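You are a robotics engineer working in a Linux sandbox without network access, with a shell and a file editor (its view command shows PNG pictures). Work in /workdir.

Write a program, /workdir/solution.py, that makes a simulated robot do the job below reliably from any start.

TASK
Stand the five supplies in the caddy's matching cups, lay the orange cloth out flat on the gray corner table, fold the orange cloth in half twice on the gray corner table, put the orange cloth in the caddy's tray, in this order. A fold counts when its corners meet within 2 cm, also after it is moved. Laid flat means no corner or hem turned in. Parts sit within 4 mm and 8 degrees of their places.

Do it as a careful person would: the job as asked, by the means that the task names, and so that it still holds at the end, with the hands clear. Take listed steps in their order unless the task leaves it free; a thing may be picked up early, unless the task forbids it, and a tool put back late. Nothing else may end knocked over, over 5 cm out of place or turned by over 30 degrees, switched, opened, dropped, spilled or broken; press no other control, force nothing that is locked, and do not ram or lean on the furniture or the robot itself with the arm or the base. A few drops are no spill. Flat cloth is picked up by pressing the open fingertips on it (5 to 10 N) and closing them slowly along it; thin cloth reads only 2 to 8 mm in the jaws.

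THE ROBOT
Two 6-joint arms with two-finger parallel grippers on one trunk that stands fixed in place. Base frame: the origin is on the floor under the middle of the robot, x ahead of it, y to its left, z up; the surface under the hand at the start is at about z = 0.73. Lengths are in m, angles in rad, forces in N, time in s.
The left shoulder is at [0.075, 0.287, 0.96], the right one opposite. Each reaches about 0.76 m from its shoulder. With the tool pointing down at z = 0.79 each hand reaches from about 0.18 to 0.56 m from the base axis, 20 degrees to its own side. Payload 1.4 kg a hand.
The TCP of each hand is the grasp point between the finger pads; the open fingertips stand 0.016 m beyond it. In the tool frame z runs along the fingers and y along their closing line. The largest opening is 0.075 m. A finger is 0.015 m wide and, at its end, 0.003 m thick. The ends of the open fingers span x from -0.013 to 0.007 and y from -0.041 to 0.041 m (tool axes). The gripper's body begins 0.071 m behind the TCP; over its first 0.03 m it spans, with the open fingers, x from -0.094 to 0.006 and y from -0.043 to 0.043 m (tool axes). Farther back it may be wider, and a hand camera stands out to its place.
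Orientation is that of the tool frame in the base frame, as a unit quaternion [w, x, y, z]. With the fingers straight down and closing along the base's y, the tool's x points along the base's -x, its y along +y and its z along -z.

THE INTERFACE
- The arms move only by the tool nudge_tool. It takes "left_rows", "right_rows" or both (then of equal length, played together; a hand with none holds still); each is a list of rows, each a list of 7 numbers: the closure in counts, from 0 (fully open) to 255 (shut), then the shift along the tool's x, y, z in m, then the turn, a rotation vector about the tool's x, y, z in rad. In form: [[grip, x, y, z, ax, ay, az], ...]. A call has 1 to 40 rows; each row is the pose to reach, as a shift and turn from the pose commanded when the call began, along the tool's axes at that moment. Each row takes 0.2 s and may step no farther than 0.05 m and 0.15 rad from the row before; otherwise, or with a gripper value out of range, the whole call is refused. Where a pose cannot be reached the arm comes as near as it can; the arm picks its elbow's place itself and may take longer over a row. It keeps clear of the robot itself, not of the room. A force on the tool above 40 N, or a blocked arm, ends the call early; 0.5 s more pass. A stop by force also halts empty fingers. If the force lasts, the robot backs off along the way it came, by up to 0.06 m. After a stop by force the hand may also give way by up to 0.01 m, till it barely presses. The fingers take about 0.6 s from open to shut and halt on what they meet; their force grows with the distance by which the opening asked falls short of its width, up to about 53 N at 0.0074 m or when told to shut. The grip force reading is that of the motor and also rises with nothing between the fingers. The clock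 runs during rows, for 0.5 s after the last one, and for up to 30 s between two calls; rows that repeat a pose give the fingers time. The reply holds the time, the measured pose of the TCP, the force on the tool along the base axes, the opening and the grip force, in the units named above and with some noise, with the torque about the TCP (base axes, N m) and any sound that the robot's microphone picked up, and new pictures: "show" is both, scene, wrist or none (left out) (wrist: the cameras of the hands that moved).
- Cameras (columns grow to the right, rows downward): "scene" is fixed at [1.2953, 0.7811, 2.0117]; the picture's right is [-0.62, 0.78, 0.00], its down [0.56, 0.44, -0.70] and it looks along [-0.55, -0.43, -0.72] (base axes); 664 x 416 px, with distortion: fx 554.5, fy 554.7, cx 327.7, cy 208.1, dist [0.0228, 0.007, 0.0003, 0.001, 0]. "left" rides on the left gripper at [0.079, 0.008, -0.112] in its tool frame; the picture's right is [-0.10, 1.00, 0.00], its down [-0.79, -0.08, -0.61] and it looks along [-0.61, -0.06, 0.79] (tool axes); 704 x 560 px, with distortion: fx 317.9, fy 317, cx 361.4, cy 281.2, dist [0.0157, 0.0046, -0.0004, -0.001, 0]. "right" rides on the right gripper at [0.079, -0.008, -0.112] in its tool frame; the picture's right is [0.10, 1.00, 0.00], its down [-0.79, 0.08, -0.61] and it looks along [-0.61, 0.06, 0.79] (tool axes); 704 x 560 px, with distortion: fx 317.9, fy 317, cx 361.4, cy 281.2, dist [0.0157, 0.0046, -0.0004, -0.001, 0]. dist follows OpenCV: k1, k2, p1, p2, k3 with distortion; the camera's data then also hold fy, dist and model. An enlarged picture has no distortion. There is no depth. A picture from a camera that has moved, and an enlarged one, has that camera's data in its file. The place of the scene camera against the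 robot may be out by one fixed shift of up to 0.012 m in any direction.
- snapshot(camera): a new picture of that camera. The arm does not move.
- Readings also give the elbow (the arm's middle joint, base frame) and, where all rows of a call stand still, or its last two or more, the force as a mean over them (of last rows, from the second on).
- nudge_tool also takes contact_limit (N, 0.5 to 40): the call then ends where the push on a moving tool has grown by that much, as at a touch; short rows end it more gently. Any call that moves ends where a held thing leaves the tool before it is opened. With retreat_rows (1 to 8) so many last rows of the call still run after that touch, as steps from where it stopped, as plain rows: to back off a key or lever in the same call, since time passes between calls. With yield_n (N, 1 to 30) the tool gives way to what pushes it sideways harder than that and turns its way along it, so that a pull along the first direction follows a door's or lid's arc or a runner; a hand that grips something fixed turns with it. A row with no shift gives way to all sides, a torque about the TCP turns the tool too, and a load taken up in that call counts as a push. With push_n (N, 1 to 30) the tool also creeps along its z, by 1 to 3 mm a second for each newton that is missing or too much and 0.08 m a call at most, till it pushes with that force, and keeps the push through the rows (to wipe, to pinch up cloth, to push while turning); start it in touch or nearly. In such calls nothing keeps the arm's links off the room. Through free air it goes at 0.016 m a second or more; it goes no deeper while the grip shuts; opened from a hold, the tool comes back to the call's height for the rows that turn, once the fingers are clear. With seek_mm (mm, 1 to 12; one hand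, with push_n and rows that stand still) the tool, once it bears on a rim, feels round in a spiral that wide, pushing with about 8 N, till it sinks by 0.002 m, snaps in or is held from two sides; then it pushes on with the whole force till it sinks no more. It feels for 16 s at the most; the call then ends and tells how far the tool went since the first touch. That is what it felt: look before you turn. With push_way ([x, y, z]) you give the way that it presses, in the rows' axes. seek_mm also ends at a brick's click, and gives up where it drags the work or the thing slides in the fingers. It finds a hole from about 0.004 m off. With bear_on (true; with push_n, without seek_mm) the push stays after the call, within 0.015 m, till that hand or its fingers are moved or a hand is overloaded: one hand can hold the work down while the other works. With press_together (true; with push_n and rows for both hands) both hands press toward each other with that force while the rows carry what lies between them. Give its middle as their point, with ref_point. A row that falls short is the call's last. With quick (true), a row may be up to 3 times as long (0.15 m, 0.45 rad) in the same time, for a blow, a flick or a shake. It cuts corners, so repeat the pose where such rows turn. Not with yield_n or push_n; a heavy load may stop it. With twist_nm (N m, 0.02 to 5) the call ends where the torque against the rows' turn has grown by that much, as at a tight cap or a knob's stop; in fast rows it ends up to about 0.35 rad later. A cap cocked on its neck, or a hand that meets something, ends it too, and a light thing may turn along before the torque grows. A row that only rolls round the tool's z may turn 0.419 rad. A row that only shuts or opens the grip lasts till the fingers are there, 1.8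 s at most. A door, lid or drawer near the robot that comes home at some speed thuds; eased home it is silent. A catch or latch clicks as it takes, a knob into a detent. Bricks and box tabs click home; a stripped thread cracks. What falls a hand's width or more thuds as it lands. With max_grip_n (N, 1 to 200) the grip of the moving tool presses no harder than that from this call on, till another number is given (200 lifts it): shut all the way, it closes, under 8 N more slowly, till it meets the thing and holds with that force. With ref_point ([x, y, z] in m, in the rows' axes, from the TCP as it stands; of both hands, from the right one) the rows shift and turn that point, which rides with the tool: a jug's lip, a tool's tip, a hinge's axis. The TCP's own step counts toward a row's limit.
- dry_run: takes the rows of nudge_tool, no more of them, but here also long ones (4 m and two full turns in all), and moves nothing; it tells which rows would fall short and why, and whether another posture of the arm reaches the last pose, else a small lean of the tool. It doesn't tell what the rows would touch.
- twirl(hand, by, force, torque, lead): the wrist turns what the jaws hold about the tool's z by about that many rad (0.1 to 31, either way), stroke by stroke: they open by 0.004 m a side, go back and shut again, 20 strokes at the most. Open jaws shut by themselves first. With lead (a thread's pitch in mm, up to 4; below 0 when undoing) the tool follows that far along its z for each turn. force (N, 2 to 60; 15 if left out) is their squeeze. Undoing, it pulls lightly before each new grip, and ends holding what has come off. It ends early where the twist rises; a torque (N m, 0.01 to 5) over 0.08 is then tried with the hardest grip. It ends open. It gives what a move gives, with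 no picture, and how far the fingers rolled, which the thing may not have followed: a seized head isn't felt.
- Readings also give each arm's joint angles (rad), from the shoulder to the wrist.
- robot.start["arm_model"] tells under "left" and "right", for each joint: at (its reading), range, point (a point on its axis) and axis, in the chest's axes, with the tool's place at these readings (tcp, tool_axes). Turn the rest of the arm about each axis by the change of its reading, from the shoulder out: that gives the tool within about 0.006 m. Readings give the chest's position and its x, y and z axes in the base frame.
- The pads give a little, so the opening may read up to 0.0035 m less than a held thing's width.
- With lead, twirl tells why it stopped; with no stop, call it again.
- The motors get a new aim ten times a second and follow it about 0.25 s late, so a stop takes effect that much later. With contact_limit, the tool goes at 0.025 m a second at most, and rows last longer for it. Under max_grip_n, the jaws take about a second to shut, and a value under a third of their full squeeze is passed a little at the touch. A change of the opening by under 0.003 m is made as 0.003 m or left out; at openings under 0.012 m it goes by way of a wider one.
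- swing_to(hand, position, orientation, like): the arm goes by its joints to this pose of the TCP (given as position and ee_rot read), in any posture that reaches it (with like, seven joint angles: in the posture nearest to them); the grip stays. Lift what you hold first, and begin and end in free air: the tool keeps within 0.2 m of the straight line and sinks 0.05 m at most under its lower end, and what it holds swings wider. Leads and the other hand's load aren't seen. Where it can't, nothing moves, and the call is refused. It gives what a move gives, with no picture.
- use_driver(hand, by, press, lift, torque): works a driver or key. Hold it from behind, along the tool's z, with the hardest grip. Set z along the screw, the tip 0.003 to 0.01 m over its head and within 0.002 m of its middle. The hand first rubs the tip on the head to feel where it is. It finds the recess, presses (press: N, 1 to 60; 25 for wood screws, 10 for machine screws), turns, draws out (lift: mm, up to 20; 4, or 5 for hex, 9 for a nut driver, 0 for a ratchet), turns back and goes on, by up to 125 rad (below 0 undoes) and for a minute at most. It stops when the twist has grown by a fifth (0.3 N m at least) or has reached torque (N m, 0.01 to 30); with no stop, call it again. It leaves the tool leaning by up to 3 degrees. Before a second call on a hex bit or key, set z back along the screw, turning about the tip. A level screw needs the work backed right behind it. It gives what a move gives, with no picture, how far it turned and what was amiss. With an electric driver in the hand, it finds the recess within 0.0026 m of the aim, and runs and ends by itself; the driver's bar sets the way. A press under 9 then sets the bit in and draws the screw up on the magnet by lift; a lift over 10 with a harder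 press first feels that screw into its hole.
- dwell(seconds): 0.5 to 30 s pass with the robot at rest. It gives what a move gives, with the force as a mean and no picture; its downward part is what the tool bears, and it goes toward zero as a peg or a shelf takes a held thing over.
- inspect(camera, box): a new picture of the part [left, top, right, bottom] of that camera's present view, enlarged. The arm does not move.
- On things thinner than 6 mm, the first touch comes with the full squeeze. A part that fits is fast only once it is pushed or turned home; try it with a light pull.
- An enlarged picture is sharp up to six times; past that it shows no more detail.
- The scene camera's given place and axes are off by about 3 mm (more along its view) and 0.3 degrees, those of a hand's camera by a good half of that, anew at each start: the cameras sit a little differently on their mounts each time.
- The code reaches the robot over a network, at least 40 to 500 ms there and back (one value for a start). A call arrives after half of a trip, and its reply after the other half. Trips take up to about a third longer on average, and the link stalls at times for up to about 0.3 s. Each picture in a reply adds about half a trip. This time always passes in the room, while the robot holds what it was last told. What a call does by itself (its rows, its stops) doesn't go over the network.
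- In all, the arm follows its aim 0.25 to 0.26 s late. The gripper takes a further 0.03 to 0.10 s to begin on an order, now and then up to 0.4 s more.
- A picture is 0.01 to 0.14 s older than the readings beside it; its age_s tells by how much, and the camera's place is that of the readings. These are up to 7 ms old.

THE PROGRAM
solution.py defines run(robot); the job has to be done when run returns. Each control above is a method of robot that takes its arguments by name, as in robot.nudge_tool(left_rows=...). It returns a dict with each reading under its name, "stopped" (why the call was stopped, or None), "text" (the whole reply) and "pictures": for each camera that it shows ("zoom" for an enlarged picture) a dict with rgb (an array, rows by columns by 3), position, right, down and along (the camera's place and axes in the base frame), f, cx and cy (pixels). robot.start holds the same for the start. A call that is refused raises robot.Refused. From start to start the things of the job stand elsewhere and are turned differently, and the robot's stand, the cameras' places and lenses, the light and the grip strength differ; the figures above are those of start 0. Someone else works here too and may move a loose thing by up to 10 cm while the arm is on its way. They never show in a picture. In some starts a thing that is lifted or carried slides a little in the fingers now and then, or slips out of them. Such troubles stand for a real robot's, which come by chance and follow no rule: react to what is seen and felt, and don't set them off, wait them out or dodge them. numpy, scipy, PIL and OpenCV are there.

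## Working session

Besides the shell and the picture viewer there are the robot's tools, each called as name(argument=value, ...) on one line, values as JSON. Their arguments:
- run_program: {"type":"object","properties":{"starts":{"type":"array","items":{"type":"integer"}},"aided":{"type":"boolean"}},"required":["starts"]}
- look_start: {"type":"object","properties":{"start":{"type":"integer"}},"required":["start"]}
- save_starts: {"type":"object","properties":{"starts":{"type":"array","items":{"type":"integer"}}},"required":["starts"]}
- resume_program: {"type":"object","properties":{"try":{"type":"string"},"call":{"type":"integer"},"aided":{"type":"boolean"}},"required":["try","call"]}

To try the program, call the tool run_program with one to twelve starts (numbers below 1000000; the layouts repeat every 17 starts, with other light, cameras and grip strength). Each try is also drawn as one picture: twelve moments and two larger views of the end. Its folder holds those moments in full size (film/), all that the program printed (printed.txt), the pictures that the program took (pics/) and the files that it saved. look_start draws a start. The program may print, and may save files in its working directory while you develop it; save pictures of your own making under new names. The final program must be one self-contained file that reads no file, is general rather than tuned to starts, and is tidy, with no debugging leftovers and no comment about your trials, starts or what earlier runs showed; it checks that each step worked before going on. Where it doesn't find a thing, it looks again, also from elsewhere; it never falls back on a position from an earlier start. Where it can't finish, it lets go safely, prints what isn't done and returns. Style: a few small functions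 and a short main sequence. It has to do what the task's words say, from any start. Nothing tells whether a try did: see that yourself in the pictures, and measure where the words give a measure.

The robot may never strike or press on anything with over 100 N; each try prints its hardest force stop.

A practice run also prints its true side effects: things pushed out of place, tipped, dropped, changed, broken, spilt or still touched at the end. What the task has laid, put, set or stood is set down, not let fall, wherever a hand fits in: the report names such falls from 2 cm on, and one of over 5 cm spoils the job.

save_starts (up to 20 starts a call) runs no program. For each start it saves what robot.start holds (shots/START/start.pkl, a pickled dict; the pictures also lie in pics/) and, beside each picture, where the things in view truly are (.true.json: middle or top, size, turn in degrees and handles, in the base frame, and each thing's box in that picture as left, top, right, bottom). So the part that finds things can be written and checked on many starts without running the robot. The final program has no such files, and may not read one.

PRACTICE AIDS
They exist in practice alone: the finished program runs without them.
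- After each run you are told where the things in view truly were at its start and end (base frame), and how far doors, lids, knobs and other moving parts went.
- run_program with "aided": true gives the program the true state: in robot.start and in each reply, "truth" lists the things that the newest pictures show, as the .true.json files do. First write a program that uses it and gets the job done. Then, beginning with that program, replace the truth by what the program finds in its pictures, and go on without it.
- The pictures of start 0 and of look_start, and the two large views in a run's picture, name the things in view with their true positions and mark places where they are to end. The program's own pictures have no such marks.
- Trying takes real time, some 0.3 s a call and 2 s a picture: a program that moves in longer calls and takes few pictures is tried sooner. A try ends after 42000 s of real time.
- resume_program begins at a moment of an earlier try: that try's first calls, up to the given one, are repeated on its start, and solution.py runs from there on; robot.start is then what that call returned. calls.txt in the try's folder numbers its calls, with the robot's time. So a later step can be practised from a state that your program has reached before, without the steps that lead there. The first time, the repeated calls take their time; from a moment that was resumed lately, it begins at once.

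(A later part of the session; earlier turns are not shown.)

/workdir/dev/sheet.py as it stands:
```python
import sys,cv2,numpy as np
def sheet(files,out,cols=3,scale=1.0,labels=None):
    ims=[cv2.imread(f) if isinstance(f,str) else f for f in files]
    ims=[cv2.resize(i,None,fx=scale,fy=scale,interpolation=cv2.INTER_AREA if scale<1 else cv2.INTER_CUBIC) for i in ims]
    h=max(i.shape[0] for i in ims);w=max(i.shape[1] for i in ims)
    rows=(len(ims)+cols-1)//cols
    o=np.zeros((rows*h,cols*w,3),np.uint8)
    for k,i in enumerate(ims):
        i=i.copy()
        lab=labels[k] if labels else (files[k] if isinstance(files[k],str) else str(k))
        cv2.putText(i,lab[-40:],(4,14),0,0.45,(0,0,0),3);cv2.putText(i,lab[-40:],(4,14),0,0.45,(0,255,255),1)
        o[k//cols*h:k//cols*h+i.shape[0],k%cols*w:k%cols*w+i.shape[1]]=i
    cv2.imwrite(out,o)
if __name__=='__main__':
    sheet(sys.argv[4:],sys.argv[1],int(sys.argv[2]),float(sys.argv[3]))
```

```bash
cd /workdir; ls runs; ls runs/017*; for s in 1 4 8; do echo == $s; cut -c1-420 runs/017*/*start$s/log.txt 2>/dev/null; done
```

```text
002_start0
003_start0
004_start7
005_start1
005_start11
005_start2
005_start5
006_start20
006_start3
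006_start37
006_start54
006_start71
006_start88
007_start3
008_start3
009_start3
010_start20
010_start3
010_start37
010_start54
010_start71
010_start88
011_start20
011_start3
011_start37
011_start54
011_start71
011_start88
012_start0
013_start10
013_start11
013_start13
013_start14
013_start15
013_start2
013_start3
013_start4
013_start5
013_start6
013_start8
013_start9
014_start0
015_start1
015_start17
015_start22
015_start4
015_start51
015_start67
015_start71
015_start8
016_start1
016_start4
016_start51
016_start67
016_start8
017_start1
017_start104
017_start153
017_start171
017_start195
017_start4
017_start53
017_start79
017_start8
017_start98
runs/017_start1:
calls.txt
film
film.png
log.txt
pics
printed.txt
solution.py
trace.txt
views.pkl

runs/017_start104:
calls.txt
dry.txt
film
film.png
log.txt
pics
printed.txt
solution.py
trace.txt
views.pkl
z01_start.jpg
z02_pinch1.jpg
z03_fold1.jpg
z04_one.jpg

runs/017_start153:
calls.txt
dry.txt
film
film.png
log.txt
pics
printed.txt
solution.py
trace.txt
views.pkl
z01_start.jpg
z02_slid.jpg
z03_slid.jpg
z04_pinch1.jpg
z05_fold1.jpg
z06_one.jpg

runs/017_start171:
calls.txt
dry.txt
film
film.png
log.txt
pics
printed.txt
solution.py
trace.txt
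views.pkl
z01_start.jpg
z02_slid.jpg
z03_slid.jpg
z04_pinch1.jpg
z05_fold1.jpg
z06_one.jpg
z07_pinch2.jpg
z08_fold2.jpg
z09_two.jpg
z10_pinch3.jpg
z11_tray.jpg

runs/017_start195:
calls.txt
dry.txt
film
film.png
log.txt
pics
printed.txt
solution.py
trace.txt
views.pkl
z01_start.jpg
z02_slid.jpg
z03_slid.jpg
z04_pinch1.jpg
z05_fold1.jpg
z06_one.jpg
z07_pinch2.jpg
z08_fold2.jpg
z09_two.jpg

runs/017_start4:
calls.txt
dry.txt
film
film.png
log.txt
pics
printed.txt
solution.py
trace.txt
views.pkl

runs/017_start53:
calls.txt
dry.txt
film
film.png
log.txt
pics
printed.txt
solution.py
trace.txt
views.pkl
z01_start.jpg
z02_pinch1.jpg
z03_fold1.jpg
z04_one.jpg
z05_pinch2.jpg
z06_fold2.jpg
z07_two.jpg
z08_pinch3.jpg

runs/017_start79:
calls.txt
dry.txt
film
film.png
log.txt
pics
printed.txt
solution.py
trace.txt
views.pkl
z01_start.jpg
z02_pinch1.jpg
z03_fold1.jpg
z04_one.jpg
z05_pinch2.jpg
z06_fold2.jpg
z07_two.jpg

runs/017_start8:
calls.txt
dry.txt
film
film.png
log.txt
pics
printed.txt
solution.py
trace.txt
views.pkl

runs/017_start98:
calls.txt
dry.txt
film
film.png
log.txt
pics
printed.txt
solution.py
trace.txt
views.pkl
z01_start.jpg
z02_pinch1.jpg
z03_fold1.jpg
z04_one.jpg
z05_pinch2.jpg
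z06_fold2.jpg
z07_two.jpg
z08_pinch3.jpg
== 1
== 4
== 8
```

```bash
cd /workdir; for s in 1 4 8; do echo == $s; cut -c1-420 runs/017_start$s/log.txt; done
```

```text
== 1
82 survey [('blue',1),('yellow',1),('red',1),('white',1),('purple',1)]
104 take ('blue',[1,0,10],0.0196)
116 regard blue held[2,1,10] 9 corr[1,1,0] off[-2,7,55] m[0.9,0.4] err[2,0,1] tilt 2/1
121 regard blue held[2,1,10] 10 corr[1,1,0] off[-4,6,28] m[0.8,0.3] err[1,0,1] tilt 2/1
127 aim (3,['0,-1,25/0'])
138 enter (True,'3,-1,25/0 W4,-4,21/-0 6,-4,19/3 W1,-3,14/1 0,-3,8/0 1,-2,1/2 1,-2,1/2')
139 ease 1,-3,1/1
139 put ('blue','cup',True)
161 take ('yellow',[1,0,16],0.0405)
174 regard yellow held[0,1,15] 8 corr[0,0,-1] off[0,4,63] m[0.9,0.3] err[0,0,2] tilt 2/0
179 regard yellow held[5,2,40] 17 corr[0,0,0] off[-1,-4,12] m[0.8,0.6] err[0,-1,-24] tilt 8/1
186 aim (4,['-1,0,18/-1'])
198 enter (True,'0,-1,14/-1 4,1,14/0 W5,-1,14/-0 8,-1,14/1 W6,-1,8/-0 5,-2,1/0 4,-2,-1/0')
199 ease 4,-2,-2/-0
199 put ('yellow','cup',True)
218 take ('red',[0,0,25],0.0149)
231 regard red held[-1,1,24] -1 corr[0,1,0] off[-3,-1,58] m[0.7,0.6] err[0,0,2] tilt 0/1
238 regard red held[-2,1,24] -0 corr[0,0,1] off[2,1,40] m[0.7,0.6] err[0,0,1] tilt 0/1
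245 aim (4,['1,0,23/0'])
263 enter (False,'5,2,20/1 5,1,19/3 W7,1,20/4 7,0,19/6 W8,0,19/7 8,0,19/8 W9,-1,18/10 10,-1,18/11 W11,-3,18/12 11,-3,17/12')
268 regard red held[-3,1,25] -4 corr[0,0,0] off[-2,4,19] m[1.1,0.0] err[0,0,1] tilt 4/4
277 aim (6,['0,1,27/-1'])
294 enter (False,'5,1,26/-0 W6,1,25/1 7,1,21/-0 W11,1,19/0 11,1,19/3 W11,-3,19/3 11,-2,19/4 W12,-4,19/5 12,-4,18/8')
299 regard red held[-3,1,24] -4 corr[0,0,0] off[-9,1,20] m[0.8,0.3] err[0,-1,1] tilt 3/3
306 aim (4,['0,0,26/0'])
323 enter (False,'2,1,25/-0 W6,-2,27/0 4,-2,23/1 W4,-2,19/-1 4,-2,18/3 W9,-8,19/2 9,-8,18/6 W11,-9,18/4 11,-9,18/8')
328 regard red held[-3,1,24] -3 corr[0,0,0] off[-3,-3,25] m[0.8,0.4] err[0,0,1] tilt 2/2
331 aim (1,['-1,0,24/-0'])
348 enter (False,'2,2,24/2 W3,1,22/-1 4,1,21/1 W8,2,18/1 8,2,18/2 W9,-4,18/3 10,-3,18/4 W15,-4,18/5 15,-3,17/5')
363 regard red held[-4,1,25] -4 corr[-1,0,2] off[-2,5,59] m[0.7,0.6] err[0,0,2] tilt 1/2
368 regard red held[-3,1,24] -4 corr[0,0,0] off[3,3,40] m[0.8,0.6] err[0,0,1] tilt 2/2
374 aim (3,['1,0,22/1'])
392 enter (False,'2,0,19/1 3,0,19/5 W8,-2,19/5 8,-3,18/6 W9,-4,18/6 9,-6,18/8 W10,-7,18/9 10,-7,17/12 W11,-9,17/12 11,-9,17/12')
397 regard red held[-3,1,24] -5 corr[0,0,0] off[-2,-7,19] m[1.1,0.1] err[0,-1,1] tilt 2/3
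406 aim (5,['0,1,23/0'])
== 4
74 survey [('blue',1),('yellow',1),('red',1),('white',0),('purple',0)]
93 take ('blue',[-1,0,9],0.0198)
105 regard blue held[0,0,8] -1 corr[0,0,0] off[-4,-3,53] m[1.0,0.3] err[0,0,1] tilt 1/1
110 regard blue held[0,0,8] -1 corr[0,0,0] off[3,-1,41] m[1.0,0.3] err[-1,1,1] tilt 2/0
115 aim (3,['-1,0,26/0'])
120 enter (True,'1,0,19/-1 0,0,9/0 0,1,2/-0 0,1,2/2 0,1,1/3')
122 ease 0,1,2/5 0,1,2/2
122 put ('blue','cup',True)
140 take ('yellow',[4,0,17],0.0406)
151 regard yellow held[2,-1,16] 16 corr[3,0,-1] off[3,-8,140] m[1.1,0.1] err[2,0,0] tilt 3/4
156 regard yellow held[2,-1,16] 17 corr[1,0,0] off[8,0,56] m[1.1,0.5] err[1,0,0] tilt 3/3
163 aim (5,['-1,0,22/-1'])
170 enter (True,'-1,0,19/1 -1,0,18/3 W2,0,5/-0 1,-1,2/1 1,-1,0/2')
171 ease 1,0,1/1
171 put ('yellow','cup',True)
189 take ('red',[9,0,20],0.0147)
201 regard red held[11,-2,16] 24 corr[-1,1,-1] off[1,-2,64] m[0.8,0.6] err[-1,-2,1] tilt 3/0
205 regard red held[11,-2,16] 25 corr[0,1,-1] off[-1,2,38] m[0.7,0.5] err[-1,-1,1] tilt 2/2
212 aim (4,['1,1,22/0'])
228 enter (False,'3,1,19/2 4,1,19/7 W4,2,19/5 4,1,18/9 W5,1,18/7 5,2,18/8 W8,4,18/9 8,4,17/9 W9,5,18/10 10,5,17/11')
232 regard red held[7,-1,24] 38 corr[0,0,0] off[-2,-3,15] m[0.7,0.5] err[0,4,-4] tilt 14/2
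238 aim (4,['1,-1,23/-0'])
252 enter (True,'2,0,18/0 3,0,18/0 W7,1,18/0 6,2,16/0 W7,5,16/2 7,5,15/5 W14,7,6/0 15,8,4/1 14,8,-3/2')
253 ease 14,8,-2/1
253 put ('red','cup',True)
== 8
86 survey [('blue',0),('yellow',1),('red',1),('white',1),('purple',1)]
114 take ('yellow',[1,0,17],0.0405)
128 regard yellow held[1,0,16] 8 corr[0,0,0] off[5,2,66] m[1.1,0.8] err[0,1,1] tilt 1/2
134 regard yellow held[0,0,17] 8 corr[0,0,0] off[-4,0,35] m[0.9,0.8] err[-1,1,1] tilt 1/1
138 aim (2,['1,0,25/1'])
145 enter (True,'-1,0,16/2 0,1,10/0 -1,1,2/3 -1,0,2/3 -1,1,2/5')
147 ease -1,0,1/8 -1,0,2/3
147 put ('yellow','cup',True)
168 take ('red',[1,0,25],0.0149)
180 regard red held[1,0,22] -2 corr[0,1,0] off[5,-2,63] m[1.1,0.6] err[-1,2,3] tilt 2/1
186 regard red held[0,0,24] -1 corr[0,0,1] off[-1,2,36] m[1.1,0.6] err[0,1,1] tilt 1/1
191 aim (2,['1,0,23/1'])
198 enter (True,'-2,0,13/2 -1,0,6/1 -1,0,1/2 -1,0,1/4 -1,0,1/5')
199 ease -1,0,1/4
199 put ('red','cup',True)
223 take ('white',[-2,0,17],0.0337)
236 regard white held[-4,0,20] 1 corr[0,-1,-1] off[5,-8,60] m[0.5,0.3] err[1,1,-2] tilt 1/1
242 regard white held[-5,0,19] 1 corr[0,0,-1] off[1,0,36] m[0.5,0.3] err[2,1,-3] tilt 1/1
251 aim (5,['0,0,22/-1'])
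269 enter (False,'2,1,21/-0 W2,0,21/-1 3,0,16/-0 W-4,-1,16/0 -4,-1,15/4 W-2,1,15/5 -2,2,15/7 W-2,2,15/8 -2,2,14/9')
274 regard white held[-4,0,19] 1 corr[0,0,-1] off[-2,-3,26] m[0.4,0.3] err[2,0,-2] tilt 2/1
285 aim (6,['1,1,22/-2'])
305 enter (False,'4,2,19/-1 6,3,18/0 W5,4,16/2 5,4,15/3 5,3,15/6 W5,5,15/6 5,5,15/8 W5,7,14/7 5,6,14/11 W5,7,14/13 5,7,13/14')
311 regard white held[-4,0,19] 1 corr[0,-1,-1] off[-6,0,16] m[0.5,0.2] err[1,0,-3] tilt 3/1
316 aim (2,['-1,0,21/-1'])
331 enter (True,'3,1,20/-1 W6,-1,20/-0 8,-1,19/-1 W10,-2,16/0 10,-2,15/4 W3,-2,13/0 3,-2,4/0 3,-2,-2/0')
332 ease 3,-2,-2/-0
332 put ('white','cup',True)
354 take ('purple',[1,0,31],0.0241)
366 regard purple held[1,0,28] -1 corr[1,0,0] off[1,-2,61] m[1.1,0.5] err[0,1,1] tilt 1/1
372 regard purple held[1,0,29] -1 corr[0,0,0] off[1,1,37] m[1.1,0.2] err[-1,0,1] tilt 0/0
377 aim (3,['0,1,23/0'])
384 enter (True,'0,0,17/2 1,0,10/-0 -1,1,1/1 -1,1,1/2 -1,1,1/5')
385 ease -1,0,1/2
385 put ('purple','cup',True)
416 take ('blue',[15,0,8],0.0196)
```

```bash
cd /workdir; for d in runs/011_start3 runs/011_start20 runs/011_start37 runs/011_start54 runs/015_start71; do echo == $d; ls $d | tr '\n' ' '; echo; cut -c1-220 $d/printed.txt | head -24; done; cat dev/exp6.py
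```

```text
== runs/011_start3
calls.txt film.png printed.txt solution.py trace.txt z01_shut.jpg z02_shut.jpg z03_end.jpg 
7 0.04 0.005
roll 0 [-1, 0] [0, 2] [2, 5] drift [-2, 0] R [ 17. -17.] L [ 19. -22.] [0.002, 0.0021]  back [-1. -2. -7. 14.]
roll 0.025 [23, 37] [25, 40] [30, 31] drift [0, 2] R [ 21. -12.] L [  8. -13.] [0.002, 0.0021]  back [13.  1.  2.  5.]
roll -0.025 [-28, -20] [-25, -14] [-17, -10] drift [-1, 0] R [ 16. -10.] L [  5. -11.] [0.002, 0.0021]  back [-6.  3.  0.  3.]
roll 0.05 [43, 38] [48, 42] [49, 47] drift [1, 0] R [ 20. -10.] L [ 7. -7.] [0.002, 0.0023]  back [15.  3.  3.  3.]
roll -0.05 [-49, -43] [-48, -42] [-39, -40] drift [-2, 0] R [13. -7.] L [ 8. -4.] [0.002, 0.0022]  back [-5.  2. -2.  7.]
roll 0 [3, 0] [3, 1] [9, 9] drift [0, -1] R [ 15. -11.] L [ 16. -20.] [0.0025, 0.0029]  back [-0.  4. -0. -1.]
== runs/011_start20
calls.txt film.png printed.txt solution.py trace.txt z01_shut.jpg z02_shut.jpg z03_end.jpg 
15 0.04 0.005
roll 0 [1, 4] [0, 9] [6, -2] drift [0, 3] R [ 20. -18.] L [ 23. -17.] [0.0042, 0.0021]  back [ 5. -0. -8. 10.]
roll 0.025 [27, 26] [25, 27] [14, 9] drift [2, 4] R [ 17. -14.] L [ 17. -23.] [0.0021, 0.0049]  back [  3.  -5. -17.  15.]
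roll -0.025 [-32, -37] [-12, -30] [1, -9] drift [-1, -5] R [ 16. -18.] L [ -4. -10.] [0.0047, 0.0055]  back [ 7. -0.  4. -5.]
roll 0.05 [49, 39] [43, 42] [28, 22] drift [2, 5] R [13. -3.] L [  8. -16.] [0.0021, 0.0065]  back [  1.   4. -11.   7.]
roll -0.05 [-57, -59] [-39, -51] [-17, -35] drift [-2, -3] R [  8. -12.] L [ -7. -11.] [0.0057, 0.0023]  back [ 2. -5. 10. -6.]
roll 0 [5, -6] [6, 0] [6, -2] drift [0, 0] R [ 22. -22.] L [ -7. -14.] [0.0023, 0.0021]  back [ 5.  2.  1. -8.]
== runs/011_start37
calls.txt film.png printed.txt solution.py trace.txt z01_shut.jpg z02_shut.jpg z03_end.jpg 
15 0.028 0.0047
roll 0 [3, 5] [0, 9] [3, 0] drift [-1, 2] R [ 7. -4.] L [ 8. -4.] [0.0171, 0.0175] STOP back [34. -8. -5. -3.]
roll 0.025 [24, 28] [24, 33] [20, 0] drift [1, 7] R [ -8. -11.] L [-0. -7.] [0.0038, 0.0046] STOP back [-8. -2. -0.  2.]
roll -0.025 [-24, -18] [-23, -13] [-6, -5] drift [-1, -1] R [ -4. -11.] L [ 16. -19.] [0.0095, 0.0105] STOP back [-0. -1. -9. 14.]
roll 0.05 [51, 42] [52, 46] [43, 17] drift [1, 5] R [ 1. -9.] L [-3. -0.] [0.0024, 0.0018]  back [-5. -1.  2. -3.]
roll -0.05 [-52, -50] [-42, -41] [-25, -17] drift [-4, -5] R [ 12. -26.] L [-3. 10.] [0.0053, 0.0038] STOP back [  5. -17.   3.  -3.]
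roll 0 [2, 3] [8, 8] [10, 9] drift [0, 0] R [4. 5.] L [-4. -9.] [0.0028, 0.0049]  back [-10.  12.  -1.  -4.]
== runs/011_start54
calls.txt film.png printed.txt solution.py trace.txt z01_shut.jpg z02_shut.jpg z03_end.jpg 
7 0.04 0.02
roll 0 [-2, 14] [-1, 17] [0, 0] drift [0, 4] R [ 32. -40.] L [ 20. -13.] [0.0025, 0.0025]  back [ 21. -24.  -3.   9.]
roll 0.025 [22, 26] [24, 30] [26, 18] drift [1, 3] R [ -4. -13.] L [ 16. -11.] [0.0022, 0.0025]  back [-17.  10.   2.  10.]
roll -0.025 [-24, -15] [-14, -12] [-5, -3] drift [0, -1] R [ 22. -48.] L [  6. -12.] [0.0025, 0.0025]  back [  5. -42.   4.   5.]
roll 0.05 [48, 56] [46, 51] [45, 42] drift [-1, 2] R [-16.  10.] L [ 10. -13.] [0.0, 0.0025]  back [-18.   9.  -1.   6.]
roll -0.05 [-53, -45] [-40, -38] [-31, -32] drift [-2, -1] R [17.  2.] L [  2. -10.] [0.0, 0.0028]  back [11.  2. -0. -1.]
roll 0 [-2, -7] [1, -6] [3, 0] drift [0, -1] R [ 3. 11.] L [ 11. -21.] [0.0022, 0.0028]  back [-18.  14.   3.   4.]
== runs/015_start71
calls.txt film.png printed.txt probe.pkl solution.py trace.txt 

NAMES=dict(white='alcohol bottle',purple='glue stick',yellow='grease jar',red='needle tube',blue='oil bottle')
def run(robot):
    rig=Rig(robot); R_,L_=rig.right,rig.left; t0=time.time(); T={t['name']:t for t in robot.start['truth']}
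    rig.set_fingers(rig.arms,0); park(rig,L_,R_); calibrate(rig,R_)
    for x,y,h,t in (.36,-.52,-1.57,.25),(.46,-.5,-.46,.15),(.29,-.53,-.75,0),(.36,-.52,.6,.2):
        ok=visit(rig,R_,(look_at(np.array([x,y,.76]),h,t+m,d) for d in(.4,.35) for m in(0,.15,-.15,.3)))
        if not ok: print('no',x,y,h); continue
        v=rig.look(R_); dump(v,'survey',caddy=rig.state[:3].copy()); T.update({t['name']:t for t in DBG['r']['truth']})
    rig.set_fingers([R_],.06)
    for k,(c,n) in enumerate(NAMES.items()):
        if n not in T: continue
        t=T[n]
        if t['tilt']<5 and (k+START)%2 and START!=0: continue
        p=level(t['centre'],.875); h=heading_of(p-R_.shoulder)+(0,.8,-.8)[(k+START)%3]
        if visit(rig,R_,((p,hand_axes(h*s+heading_of(p-R_.shoulder)*(1-s),m)) for s in(1,0) for m in(0,.2,.4,.6))):
            dump(rig.look(R_),c,caddy=rig.state[:3].copy())
    park(rig,R_); print('real',round(time.time()-t0),DBG['r']['t'])
```

```bash
cd /workdir; for d in runs/008_start3 runs/009_start3 runs/010_start*; do echo == $d; ls $d | grep '^z' | tr '\n' ' '; echo; cut -c1-200 $d/printed.txt | head -12; done; for s in 171 195 53 98; do echo == $s; cut -c1-200 runs/017_start$s/log.txt | head -12; done
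```

```text
== runs/008_start3
z01_flat.jpg 
variant 0 0.04 0.015
flat sides [298. 294. 291. 300.] gaps [302, 301, 303, 302, 432, 423] t 43.5
 touch r True [ -8.3 -23.4  48.2] touch l True [-0.4 -0.2 23.1] shut [(0.0, [-8.0, -22.0, -1.0]), (0.0, [5.0, -2.0, -1.0])]
== runs/009_start3
z01_flat.jpg z02_f1_up.jpg z03_f1_down.jpg z04_one.jpg z05_f2_up.jpg z06_f2_down.jpg z07_two.jpg z08_end.jpg 
variant 0 0.04 0.015 7
flat sides [298. 294. 287. 300.] gaps [302, 301, 303, 302, 432, 423] t 43.5
 hover None [[0, -1, 8], [-1, 0, 6]] down [[0, -1, 2], [-2, 1, 1]] press [[2, 2, 1], [-2, 1, 1]] shut [0.002, 0.0021] [[12, 20, 0], [12, 9, 0]]
STOP fell short
STOP fell short
STOP fell short
one sides [304. 138. 297. 143.] gaps [301, 301, 23, 30, 324, 279] t 83.4
 hover None [[0, -1, 6], [-2, 0, 8]] down [[1, 0, 2], [-1, -1, 0]] press [[4, 4, 1], [0, -3, 0]] shut [0.0018, 0.0018] [[13, 16, 0], [8, -10, -1]]
STOP fell short
two sides [ 84. 190. 170. 158.] gaps [61, 54, 160, 161, 136, 199] t 122.7
real 630.4258878231049
== runs/010_start20
z01_flat.jpg z02_f1_up.jpg z03_f1_down.jpg z04_one.jpg z05_try.jpg z06_try.jpg z07_try.jpg z08_try.jpg 
flat sides [301. 299. 296. 302.] gaps [302, 301, 303, 302, 432, 423] t 53.1
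 pinch  [[1, 1, 2], [0, 1, 7]] [[0, 1, 0], [1, 2, 6]] [[3, 2, 0], [0, 2, 6]] F [9.3, 10.9] w [0.0018, 0.0018] one sides [ 80. 311. 125. 291.] gaps [303, 300, 9, 11, 310, 293] t 106.5
force 14
along 1 0.04 0.02 open pinch  [[-1, -1, 5]] [[-1, -1, 4]] [[-2, -1, 4]] F [18.6] w [0.0021] 0.0021
along 0 0.04 0.008 open pinch  [[0, 0, 6]] [[1, 1, 4]] [[1, -1, 5]] F [18.6] w [0.0047] 0.0034
along 1 0.07 0.02 open pinch  [[-1, 0, 5]] [[-1, 1, 3]] [[-2, -2, 3]] F [17.3] w [0.0034] 0.0034
along 0 0.04 0.008 fold pinch  [[0, 0, 4]] [[1, 0, 3]] [[0, -12, 3]] F [20.6] w [0.0029] 0.0026
real 1176.4844481945038
== runs/010_start3
z01_flat.jpg z02_f1_up.jpg z03_f1_down.jpg z04_one.jpg z05_try.jpg z06_try.jpg z07_try.jpg z08_try.jpg 
flat sides [298. 294. 288. 300.] gaps [302, 301, 303, 302, 432, 423] t 43.7
 pinch  [[0, 1, 2], [1, 0, 1]] [[0, 2, 1], [2, 1, 0]] [[4, 1, 0], [1, 2, 0]] F [9.0, 8.9] w [0.0022, 0.0023] one sides [ 83. 303. 151. 292.] gaps [288, 301, 60, 38, 316, 279] t 90.3
force 7
along 1 0.04 0.02 open pinch  [[2, -1, 5]] [[1, 1, 0]] [[1, 1, 0]] F [4.6] w [0.002] 0.002
along 0 0.04 0.008 open pinch  [[1, -3, 4]] [[2, 0, 0]] [[3, 6, -1]] F [7.2] w [0.0] 0.0
along 1 0.07 0.02 open pinch  [[-1, -1, 2]] [[-1, 0, 0]] [[-2, 0, 0]] F [7.9] w [0.0042] 0.004
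along 0 0.04 0.008 fold pinch  [[1, 0, -1]] [[1, 1, -2]] [[0, -3, -1]] F [2.9] w [0.0031] 0.0023
real 1037.3080394268036
== runs/010_start37
z01_flat.jpg z02_f1_up.jpg z03_f1_down.jpg z04_one.jpg z05_try.jpg z06_try.jpg z07_try.jpg z08_try.jpg 
flat sides [300. 296. 280. 300.] gaps [302, 301, 303, 302, 432, 423] t 45.0
 pinch  [[0, -1, 4], [1, 1, 2]] [[-1, 0, 3], [0, 1, 1]] [[2, 2, 3], [0, 0, 1]] F [10.8, 10.0] w [0.0021, 0.0021] one sides [174. 204. 157. 296.] gaps [300, 299, 21, 41, 321, 278] t 93.5
force 4
along 1 0.04 0.02 open pinch  [[-3, 0, 1]] [[-2, 0, 1]] [[-3, 0, 1]] F [5.8] w [0.0024] 0.0024
along 0 0.04 0.008 open pinch  [[0, 1, 2]] [[0, 2, 1]] [[0, 3, 1]] F [9.0] w [0.0007] 0.0007
along 1 0.07 0.02 open pinch  [[0, 1, 2]] [[0, 2, 1]] [[-1, 1, 1]] F [6.7] w [0.0028] 0.0028
along 0 0.04 0.008 fold pinch  [[1, 3, 0]] [[2, 3, -1]] [[1, -3, -1]] F [5.7] w [0.0] 0.0
real 850.8963868618011
== runs/010_start54
z01_flat.jpg z02_f1_up.jpg z03_f1_down.jpg z04_one.jpg z05_try.jpg z06_try.jpg z07_try.jpg z08_try.jpg 
flat sides [296. 291. 276. 297.] gaps [302, 301, 303, 302, 432, 423] t 42.9
 pinch  [[1, -1, 8], [0, 1, 1]] [[1, -1, 6], [0, 2, 0]] [[10, -2, 9], [-1, 2, 2]] F [1.1, 1.0] w [0.0015, 0.0015] one sides [ 81. 295. 152. 291.] gaps [302, 301, 35, 57, 337, 268] t 83.2
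force 22
along 1 0.04 0.02 open pinch  [[-2, 0, 2]] [[-2, 0, 0]] [[-3, 3, 0]] F [22.2] w [0.0028] 0.0028
along 0 0.04 0.008 open pinch  [[0, -1, 1]] [[0, 1, -1]] [[1, 2, -1]] F [24.0] w [0.0056] 0.0022
along 1 0.07 0.02 open pinch  [[-3, 1, 2]] [[-4, 2, 0]] [[-4, 2, 0]] F [22.9] w [0.0065] 0.0034
along 0 0.04 0.008 fold pinch  [[0, -1, 1]] [[1, 0, -1]] [[1, -10, -1]] F [21.1] w [0.005] 0.0019
real 1012.3062827587128
== runs/010_start71
z01_flat.jpg z02_f1_up.jpg z03_f1_down.jpg z04_one.jpg z05_try.jpg z06_try.jpg z07_try.jpg z08_try.jpg 
flat sides [301. 297. 292. 301.] gaps [302, 301, 303, 302, 432, 423] t 42.4
 pinch  [[0, 0, 4], [2, 0, 4]] [[-1, 0, 3], [1, 0, 3]] [[0, 2, 3], [1, 1, 2]] F [10.7, 11.9] w [0.0023, 0.0023] one sides [ 74. 311. 131. 304.] gaps [300, 299, 8, 8, 307, 292] t 86.6
force 7
along 0 0.06 0.015 open pinch  [[0, -4, 5]] [[3, -1, 1]] [[3, -1, 1]] F [6.0] w [0.0027] 0.0027
along 1 0.025 0.012 open pinch  [[0, 0, 3]] [[-1, 0, 2]] [[-1, 3, 3]] F [-0.2] w [0.0] 0.0
along 0 0.025 0.004 open pinch  [[-2, 0, 5]] [[-1, 0, 1]] [[-1, -2, 1]] F [6.0] w [0.0016] 0.0
along 1 0.04 0.012 fold pinch  [[-2, 1, 1]] [[-2, 2, 0]] [[-2, 1, 1]] F [9.3] w [0.0016] 0.0008
real 927.1348698139191
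== runs/010_start88
z01_flat.jpg z02_f1_up.jpg z03_f1_down.jpg z04_one.jpg z05_try.jpg z06_try.jpg z07_try.jpg z08_try.jpg 
flat sides [300. 297. 284. 302.] gaps [302, 301, 303, 302, 432, 423] t 44.8
 pinch  [[2, -1, 9], [1, 1, 4]] [[1, -1, 7], [1, 2, 3]] [[8, -1, 10], [0, 1, 5]] F [0.4, 0.6] w [0.0018, 0.0] one sides [123.  74. 125.  73.] gaps [74, 206, 68, 212, 83, 149] t 87.3
force 14
along 0 0.06 0.015 open pinch  [[-1, 0, 2]] [[1, 1, 0]] [[-2, 14, -1]] F [17.1] w [0.0077] 0.0075
along 1 0.025 0.012 open pinch  [[-1, 0, 3]] [[-1, -1, 0]] [[-1, -4, 6]] F [1.5] w [0.0] 0.0
along 0 0.025 0.004 open pinch fell short [[1, -5, 7]] [[2, 0, 0]] [[0, 0, 2]] F [0.0] w [0.0] 0.0
along 1 0.04 0.012 fold pinch  [[1, 1, 4]] [[0, -1, 2]] [[-1, -7, 4]] F [1.4] w [0.0] 0.0
real 850.2940139770508
== 171
59 start sides [302,299,309,299] area 0.0906 gaps [301,301,303,303,432,423] 1.0 0.733 NR [460,166] yaw 18 err [[-1,11],[-3,12],[5,12],[1,9]]
72 tug 1 [-136,-94,-2] rot -27 None [[20,0,-2]] [8.6]
75 slid gaps [300,301,303,303,431,423] 1.0 0.733 [[271,405,731],[317,108,731],[618,148,731],[572,446,733]] [0.0751,0.0]
86 slid sides [301,297,303,297] area 0.0892 gaps [300,301,303,303,431,423] 1.0 0.733 NR [316,118] yaw 8 err [[-1,10],[-4,12],[0,8],[1,7]]
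94  hover 0 [4,5,1] 307
94  hover 1 [2,1,1] 306
117  pinched [[-135,143],[-123,135]] off [3,-7] tilt [0.72,0.1]
117 pinch1 gaps [302,303,267,255,405,394] 0.91 0.755 [[292,408,731],[341,109,731],[605,150,731],[544,447,734]] [0.0023,0.002]
126 MOVE False fell short
128 MOVE False fell short
132 MOVE True fell short
136 fold1 gaps [300,257,41,30,287,271] 0.4 0.761 [[555,72,731],[255,56,732],[272,20,743],[526,63,731]] [0.0252,0.0249]
== 195
70 start sides [301,222,317,300] area 0.0865 gaps [303,277,303,287,433,389] 1.0 0.733 NR [354,180] yaw -8 err [[0,1],[-3,2],[20,-50],[-1,-2]]
88 tug 2 [-101,-51,-2] rot -2 fell short [[13,18,1],[45,9,-1]] [5.9,14.3]
94 slid gaps [300,302,302,303,431,424] 1.0 0.733 [[284,408,731],[242,110,731],[541,62,731],[584,361,733]] [0.0,0.0]
110 slid sides [300,298,306,299] area 0.0891 gaps [300,302,302,303,431,424] 1.0 0.733 NR [242,108] yaw -9 err [[0,-2],[-3,0],[0,-5],[-2,-4]]
118  hover 0 [1,1,1] 302
118  hover 1 [-2,5,1] 306
144  pinched [[-136,138],[-132,138]] off [-4,-3] tilt [0.3,0.1]
144 pinch1 gaps [301,302,270,263,406,400] 0.93 0.752 [[303,401,731],[254,104,731],[521,58,731],[563,358,733]] [0.0018,0.0021]
156 MOVE False None
158 MOVE False fell short
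163 MOVE False fell short
167 fold1 gaps [287,286,7,18,294,279] 0.37 0.768 [[540,31,732],[254,2,733],[247,0,731],[533,14,731]] [0.0244,0.025]
== 53
57 start sides [302,302,308,300] area 0.0907 gaps [302,302,304,303,432,423] 1.0 0.733 NR [318,138] yaw -1 err [[-4,2],[-6,5],[-2,5],[-7,0]]
66  hover 0 [-4,5,1] 310
66  hover 1 [0,2,1] 309
85 MOVE False None
87  pinched [[-143,None],[-128,141]] off [2,-4] tilt [0.65,0.1]
87 pinch1 gaps [303,302,269,259,406,396] 0.92 0.747 [[347,440,731],[341,137,731],[610,130,731],[606,432,733]] [0.0026,0.0026]
98 MOVE False fell short
102 MOVE False fell short
105 fold1 gaps [285,276,50,23,299,263] 0.36 0.77 [[531,14,733],[247,46,731],[232,-2,731],[508,10,731]] [0.025,0.0246]
117 one sides [296,141,254,74] area 0.0307 gaps [285,276,50,23,299,263] 0.36 0.77 NR [214,-24] yaw -7 err [[-18,-22],[0,-72],[-14,68],[-5,-2]]
128  hover 0 [19,15,1] 273
128  hover 1 [0,3,1] 249
== 98
59 start sides [300,297,300,297] area 0.0890 gaps [301,301,303,303,433,423] 1.0 0.732 NR [364,130] yaw -9 err [[0,5],[-4,5],[-3,0],[1,0]]
67  hover 0 [-2,2,1] 301
67  hover 1 [1,-4,1] 295
91  pinched [[-132,130],[-116,None]] off [1,-3] tilt [0.65,0.1]
91 pinch1 gaps [302,303,262,256,406,391] 0.9 0.762 [[434,427,731],[385,128,731],[643,78,731],[686,378,733]] [0.0017,0.002]
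101 MOVE False None
102 MOVE False fell short
107 MOVE True fell short
108 fold1 gaps [293,284,24,31,316,262] 0.33 0.764 [[566,37,731],[273,22,733],[251,11,731],[535,33,731]] [0.0254,0.0251]
122 one sides [283,126,310,70] area 0.0303 gaps [293,284,24,31,316,262] 0.33 0.764 NR [262,-54] yaw 4 err [[11,-65],[9,-67],[-20,55],[-5,3]]
134  hover 0 blind [True,False]
134  hover 1 [5,4,1] 305
```

```bash
cd /workdir; python dev/sheet.py pics/s.png 3 0.6 runs/010_start71/z02_f1_up.jpg runs/010_start71/z03_f1_down.jpg runs/010_start71/z04_one.jpg runs/009_start3/z05_f2_up.jpg runs/009_start3/z06_f2_down.jpg runs/009_start3/z08_end.jpg; python -c "
import cv2;print(cv2.imread('/workdir/pics/s.png').shape)"
```

```text
(672, 1266, 3)
```

View /workdir/pics/s.png

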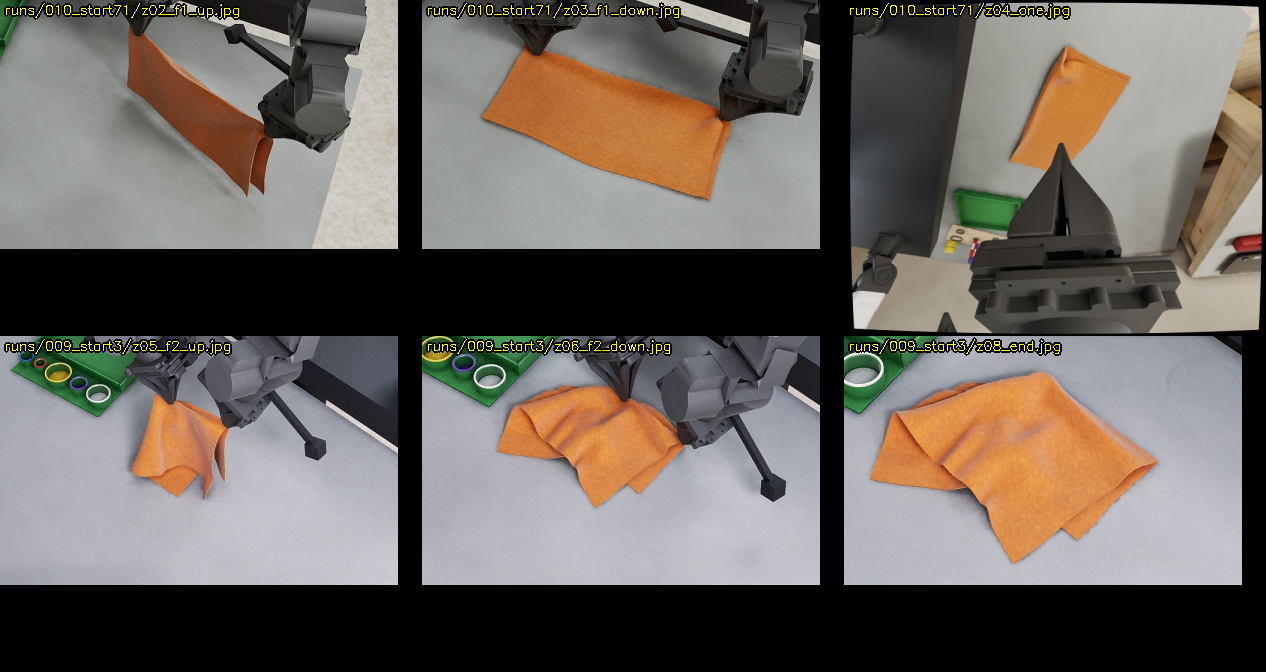

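```bash
cd /workdir; python dev/sheet.py pics/s.png 4 0.48 runs/010_start20/z0[5-8]_try.jpg runs/010_start54/z0[5-8]_try.jpg runs/010_start3/z0[5-8]_try.jpg runs/010_start71/z0[5-8]_try.jpg; sed -n '/def run/,$p' runs/010_start3/solution.py | cut -c1-260
```

```text
def run(robot):
    k=START//17; rig=Rig(robot); R_,L_=rig.right,rig.left; t0=time.time()
    rig.set_fingers(rig.arms,0); park(rig,L_,R_); calibrate(rig,R_); park(rig,R_); calibrate(rig,L_)
    C=survey(rig,np.array([.44,.3,TABLE]),'flat')
    a,b=(C[0]+C[1])/2,(C[2]+C[3])/2; v=unit(b-a); h=heading_of(v); inset=.012
    S={R_:(a+v*inset,h,.4),L_:(b-v*inset,h,.1)}
    pinch(rig,S,(.04,.03)[k%2],7); drape(rig,S,np.array([.29,.2,TABLE]),np.pi/2-h,1,'f1')
    park(rig,R_); C=survey(rig,np.array([.36,.2,TABLE]),'one')
    if norm(C[0]-C[1])>.2: return
    force=(7,14,4,22)[k%4]; print('force',force)
    T=[(1,.04,.02,.5,0),(0,.04,.008,.85,0),(1,.07,.02,.15,0),(0,.04,.008,.5,1)] if k<4 else [(0,.06,.015,.5,0),(1,.025,.012,.85,0),(0,.025,.004,.15,0),(1,.04,.012,.5,1)]
    for along,op,inset,f,foldside in T:
        a,b=(C[0],C[3]) if foldside else (C[1],C[2]); n=np.cross(unit(b-a),UP)*(1 if foldside else -1)
        p=a+(b-a)*f+n*inset; hd=heading_of(b-a)-along*np.pi/2
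        print('along',along,op,inset,'fold' if foldside else 'open',end=''); pinch(rig,{L_:(p,hd,0)},op,force)
        p0=L_.pose; rig.move({L_:[(p0[0]+.045*UP,p0[1])]}); print(L_.width); zoom(rig,p,.12,'try')
        rig.move({L_:[(p0[0]+.004*UP,p0[1])]}); rig.set_fingers([L_],op,3); rig.move({L_:[(p0[0]+.05*UP,p0[1])]})
    print('real',time.time()-t0)
```

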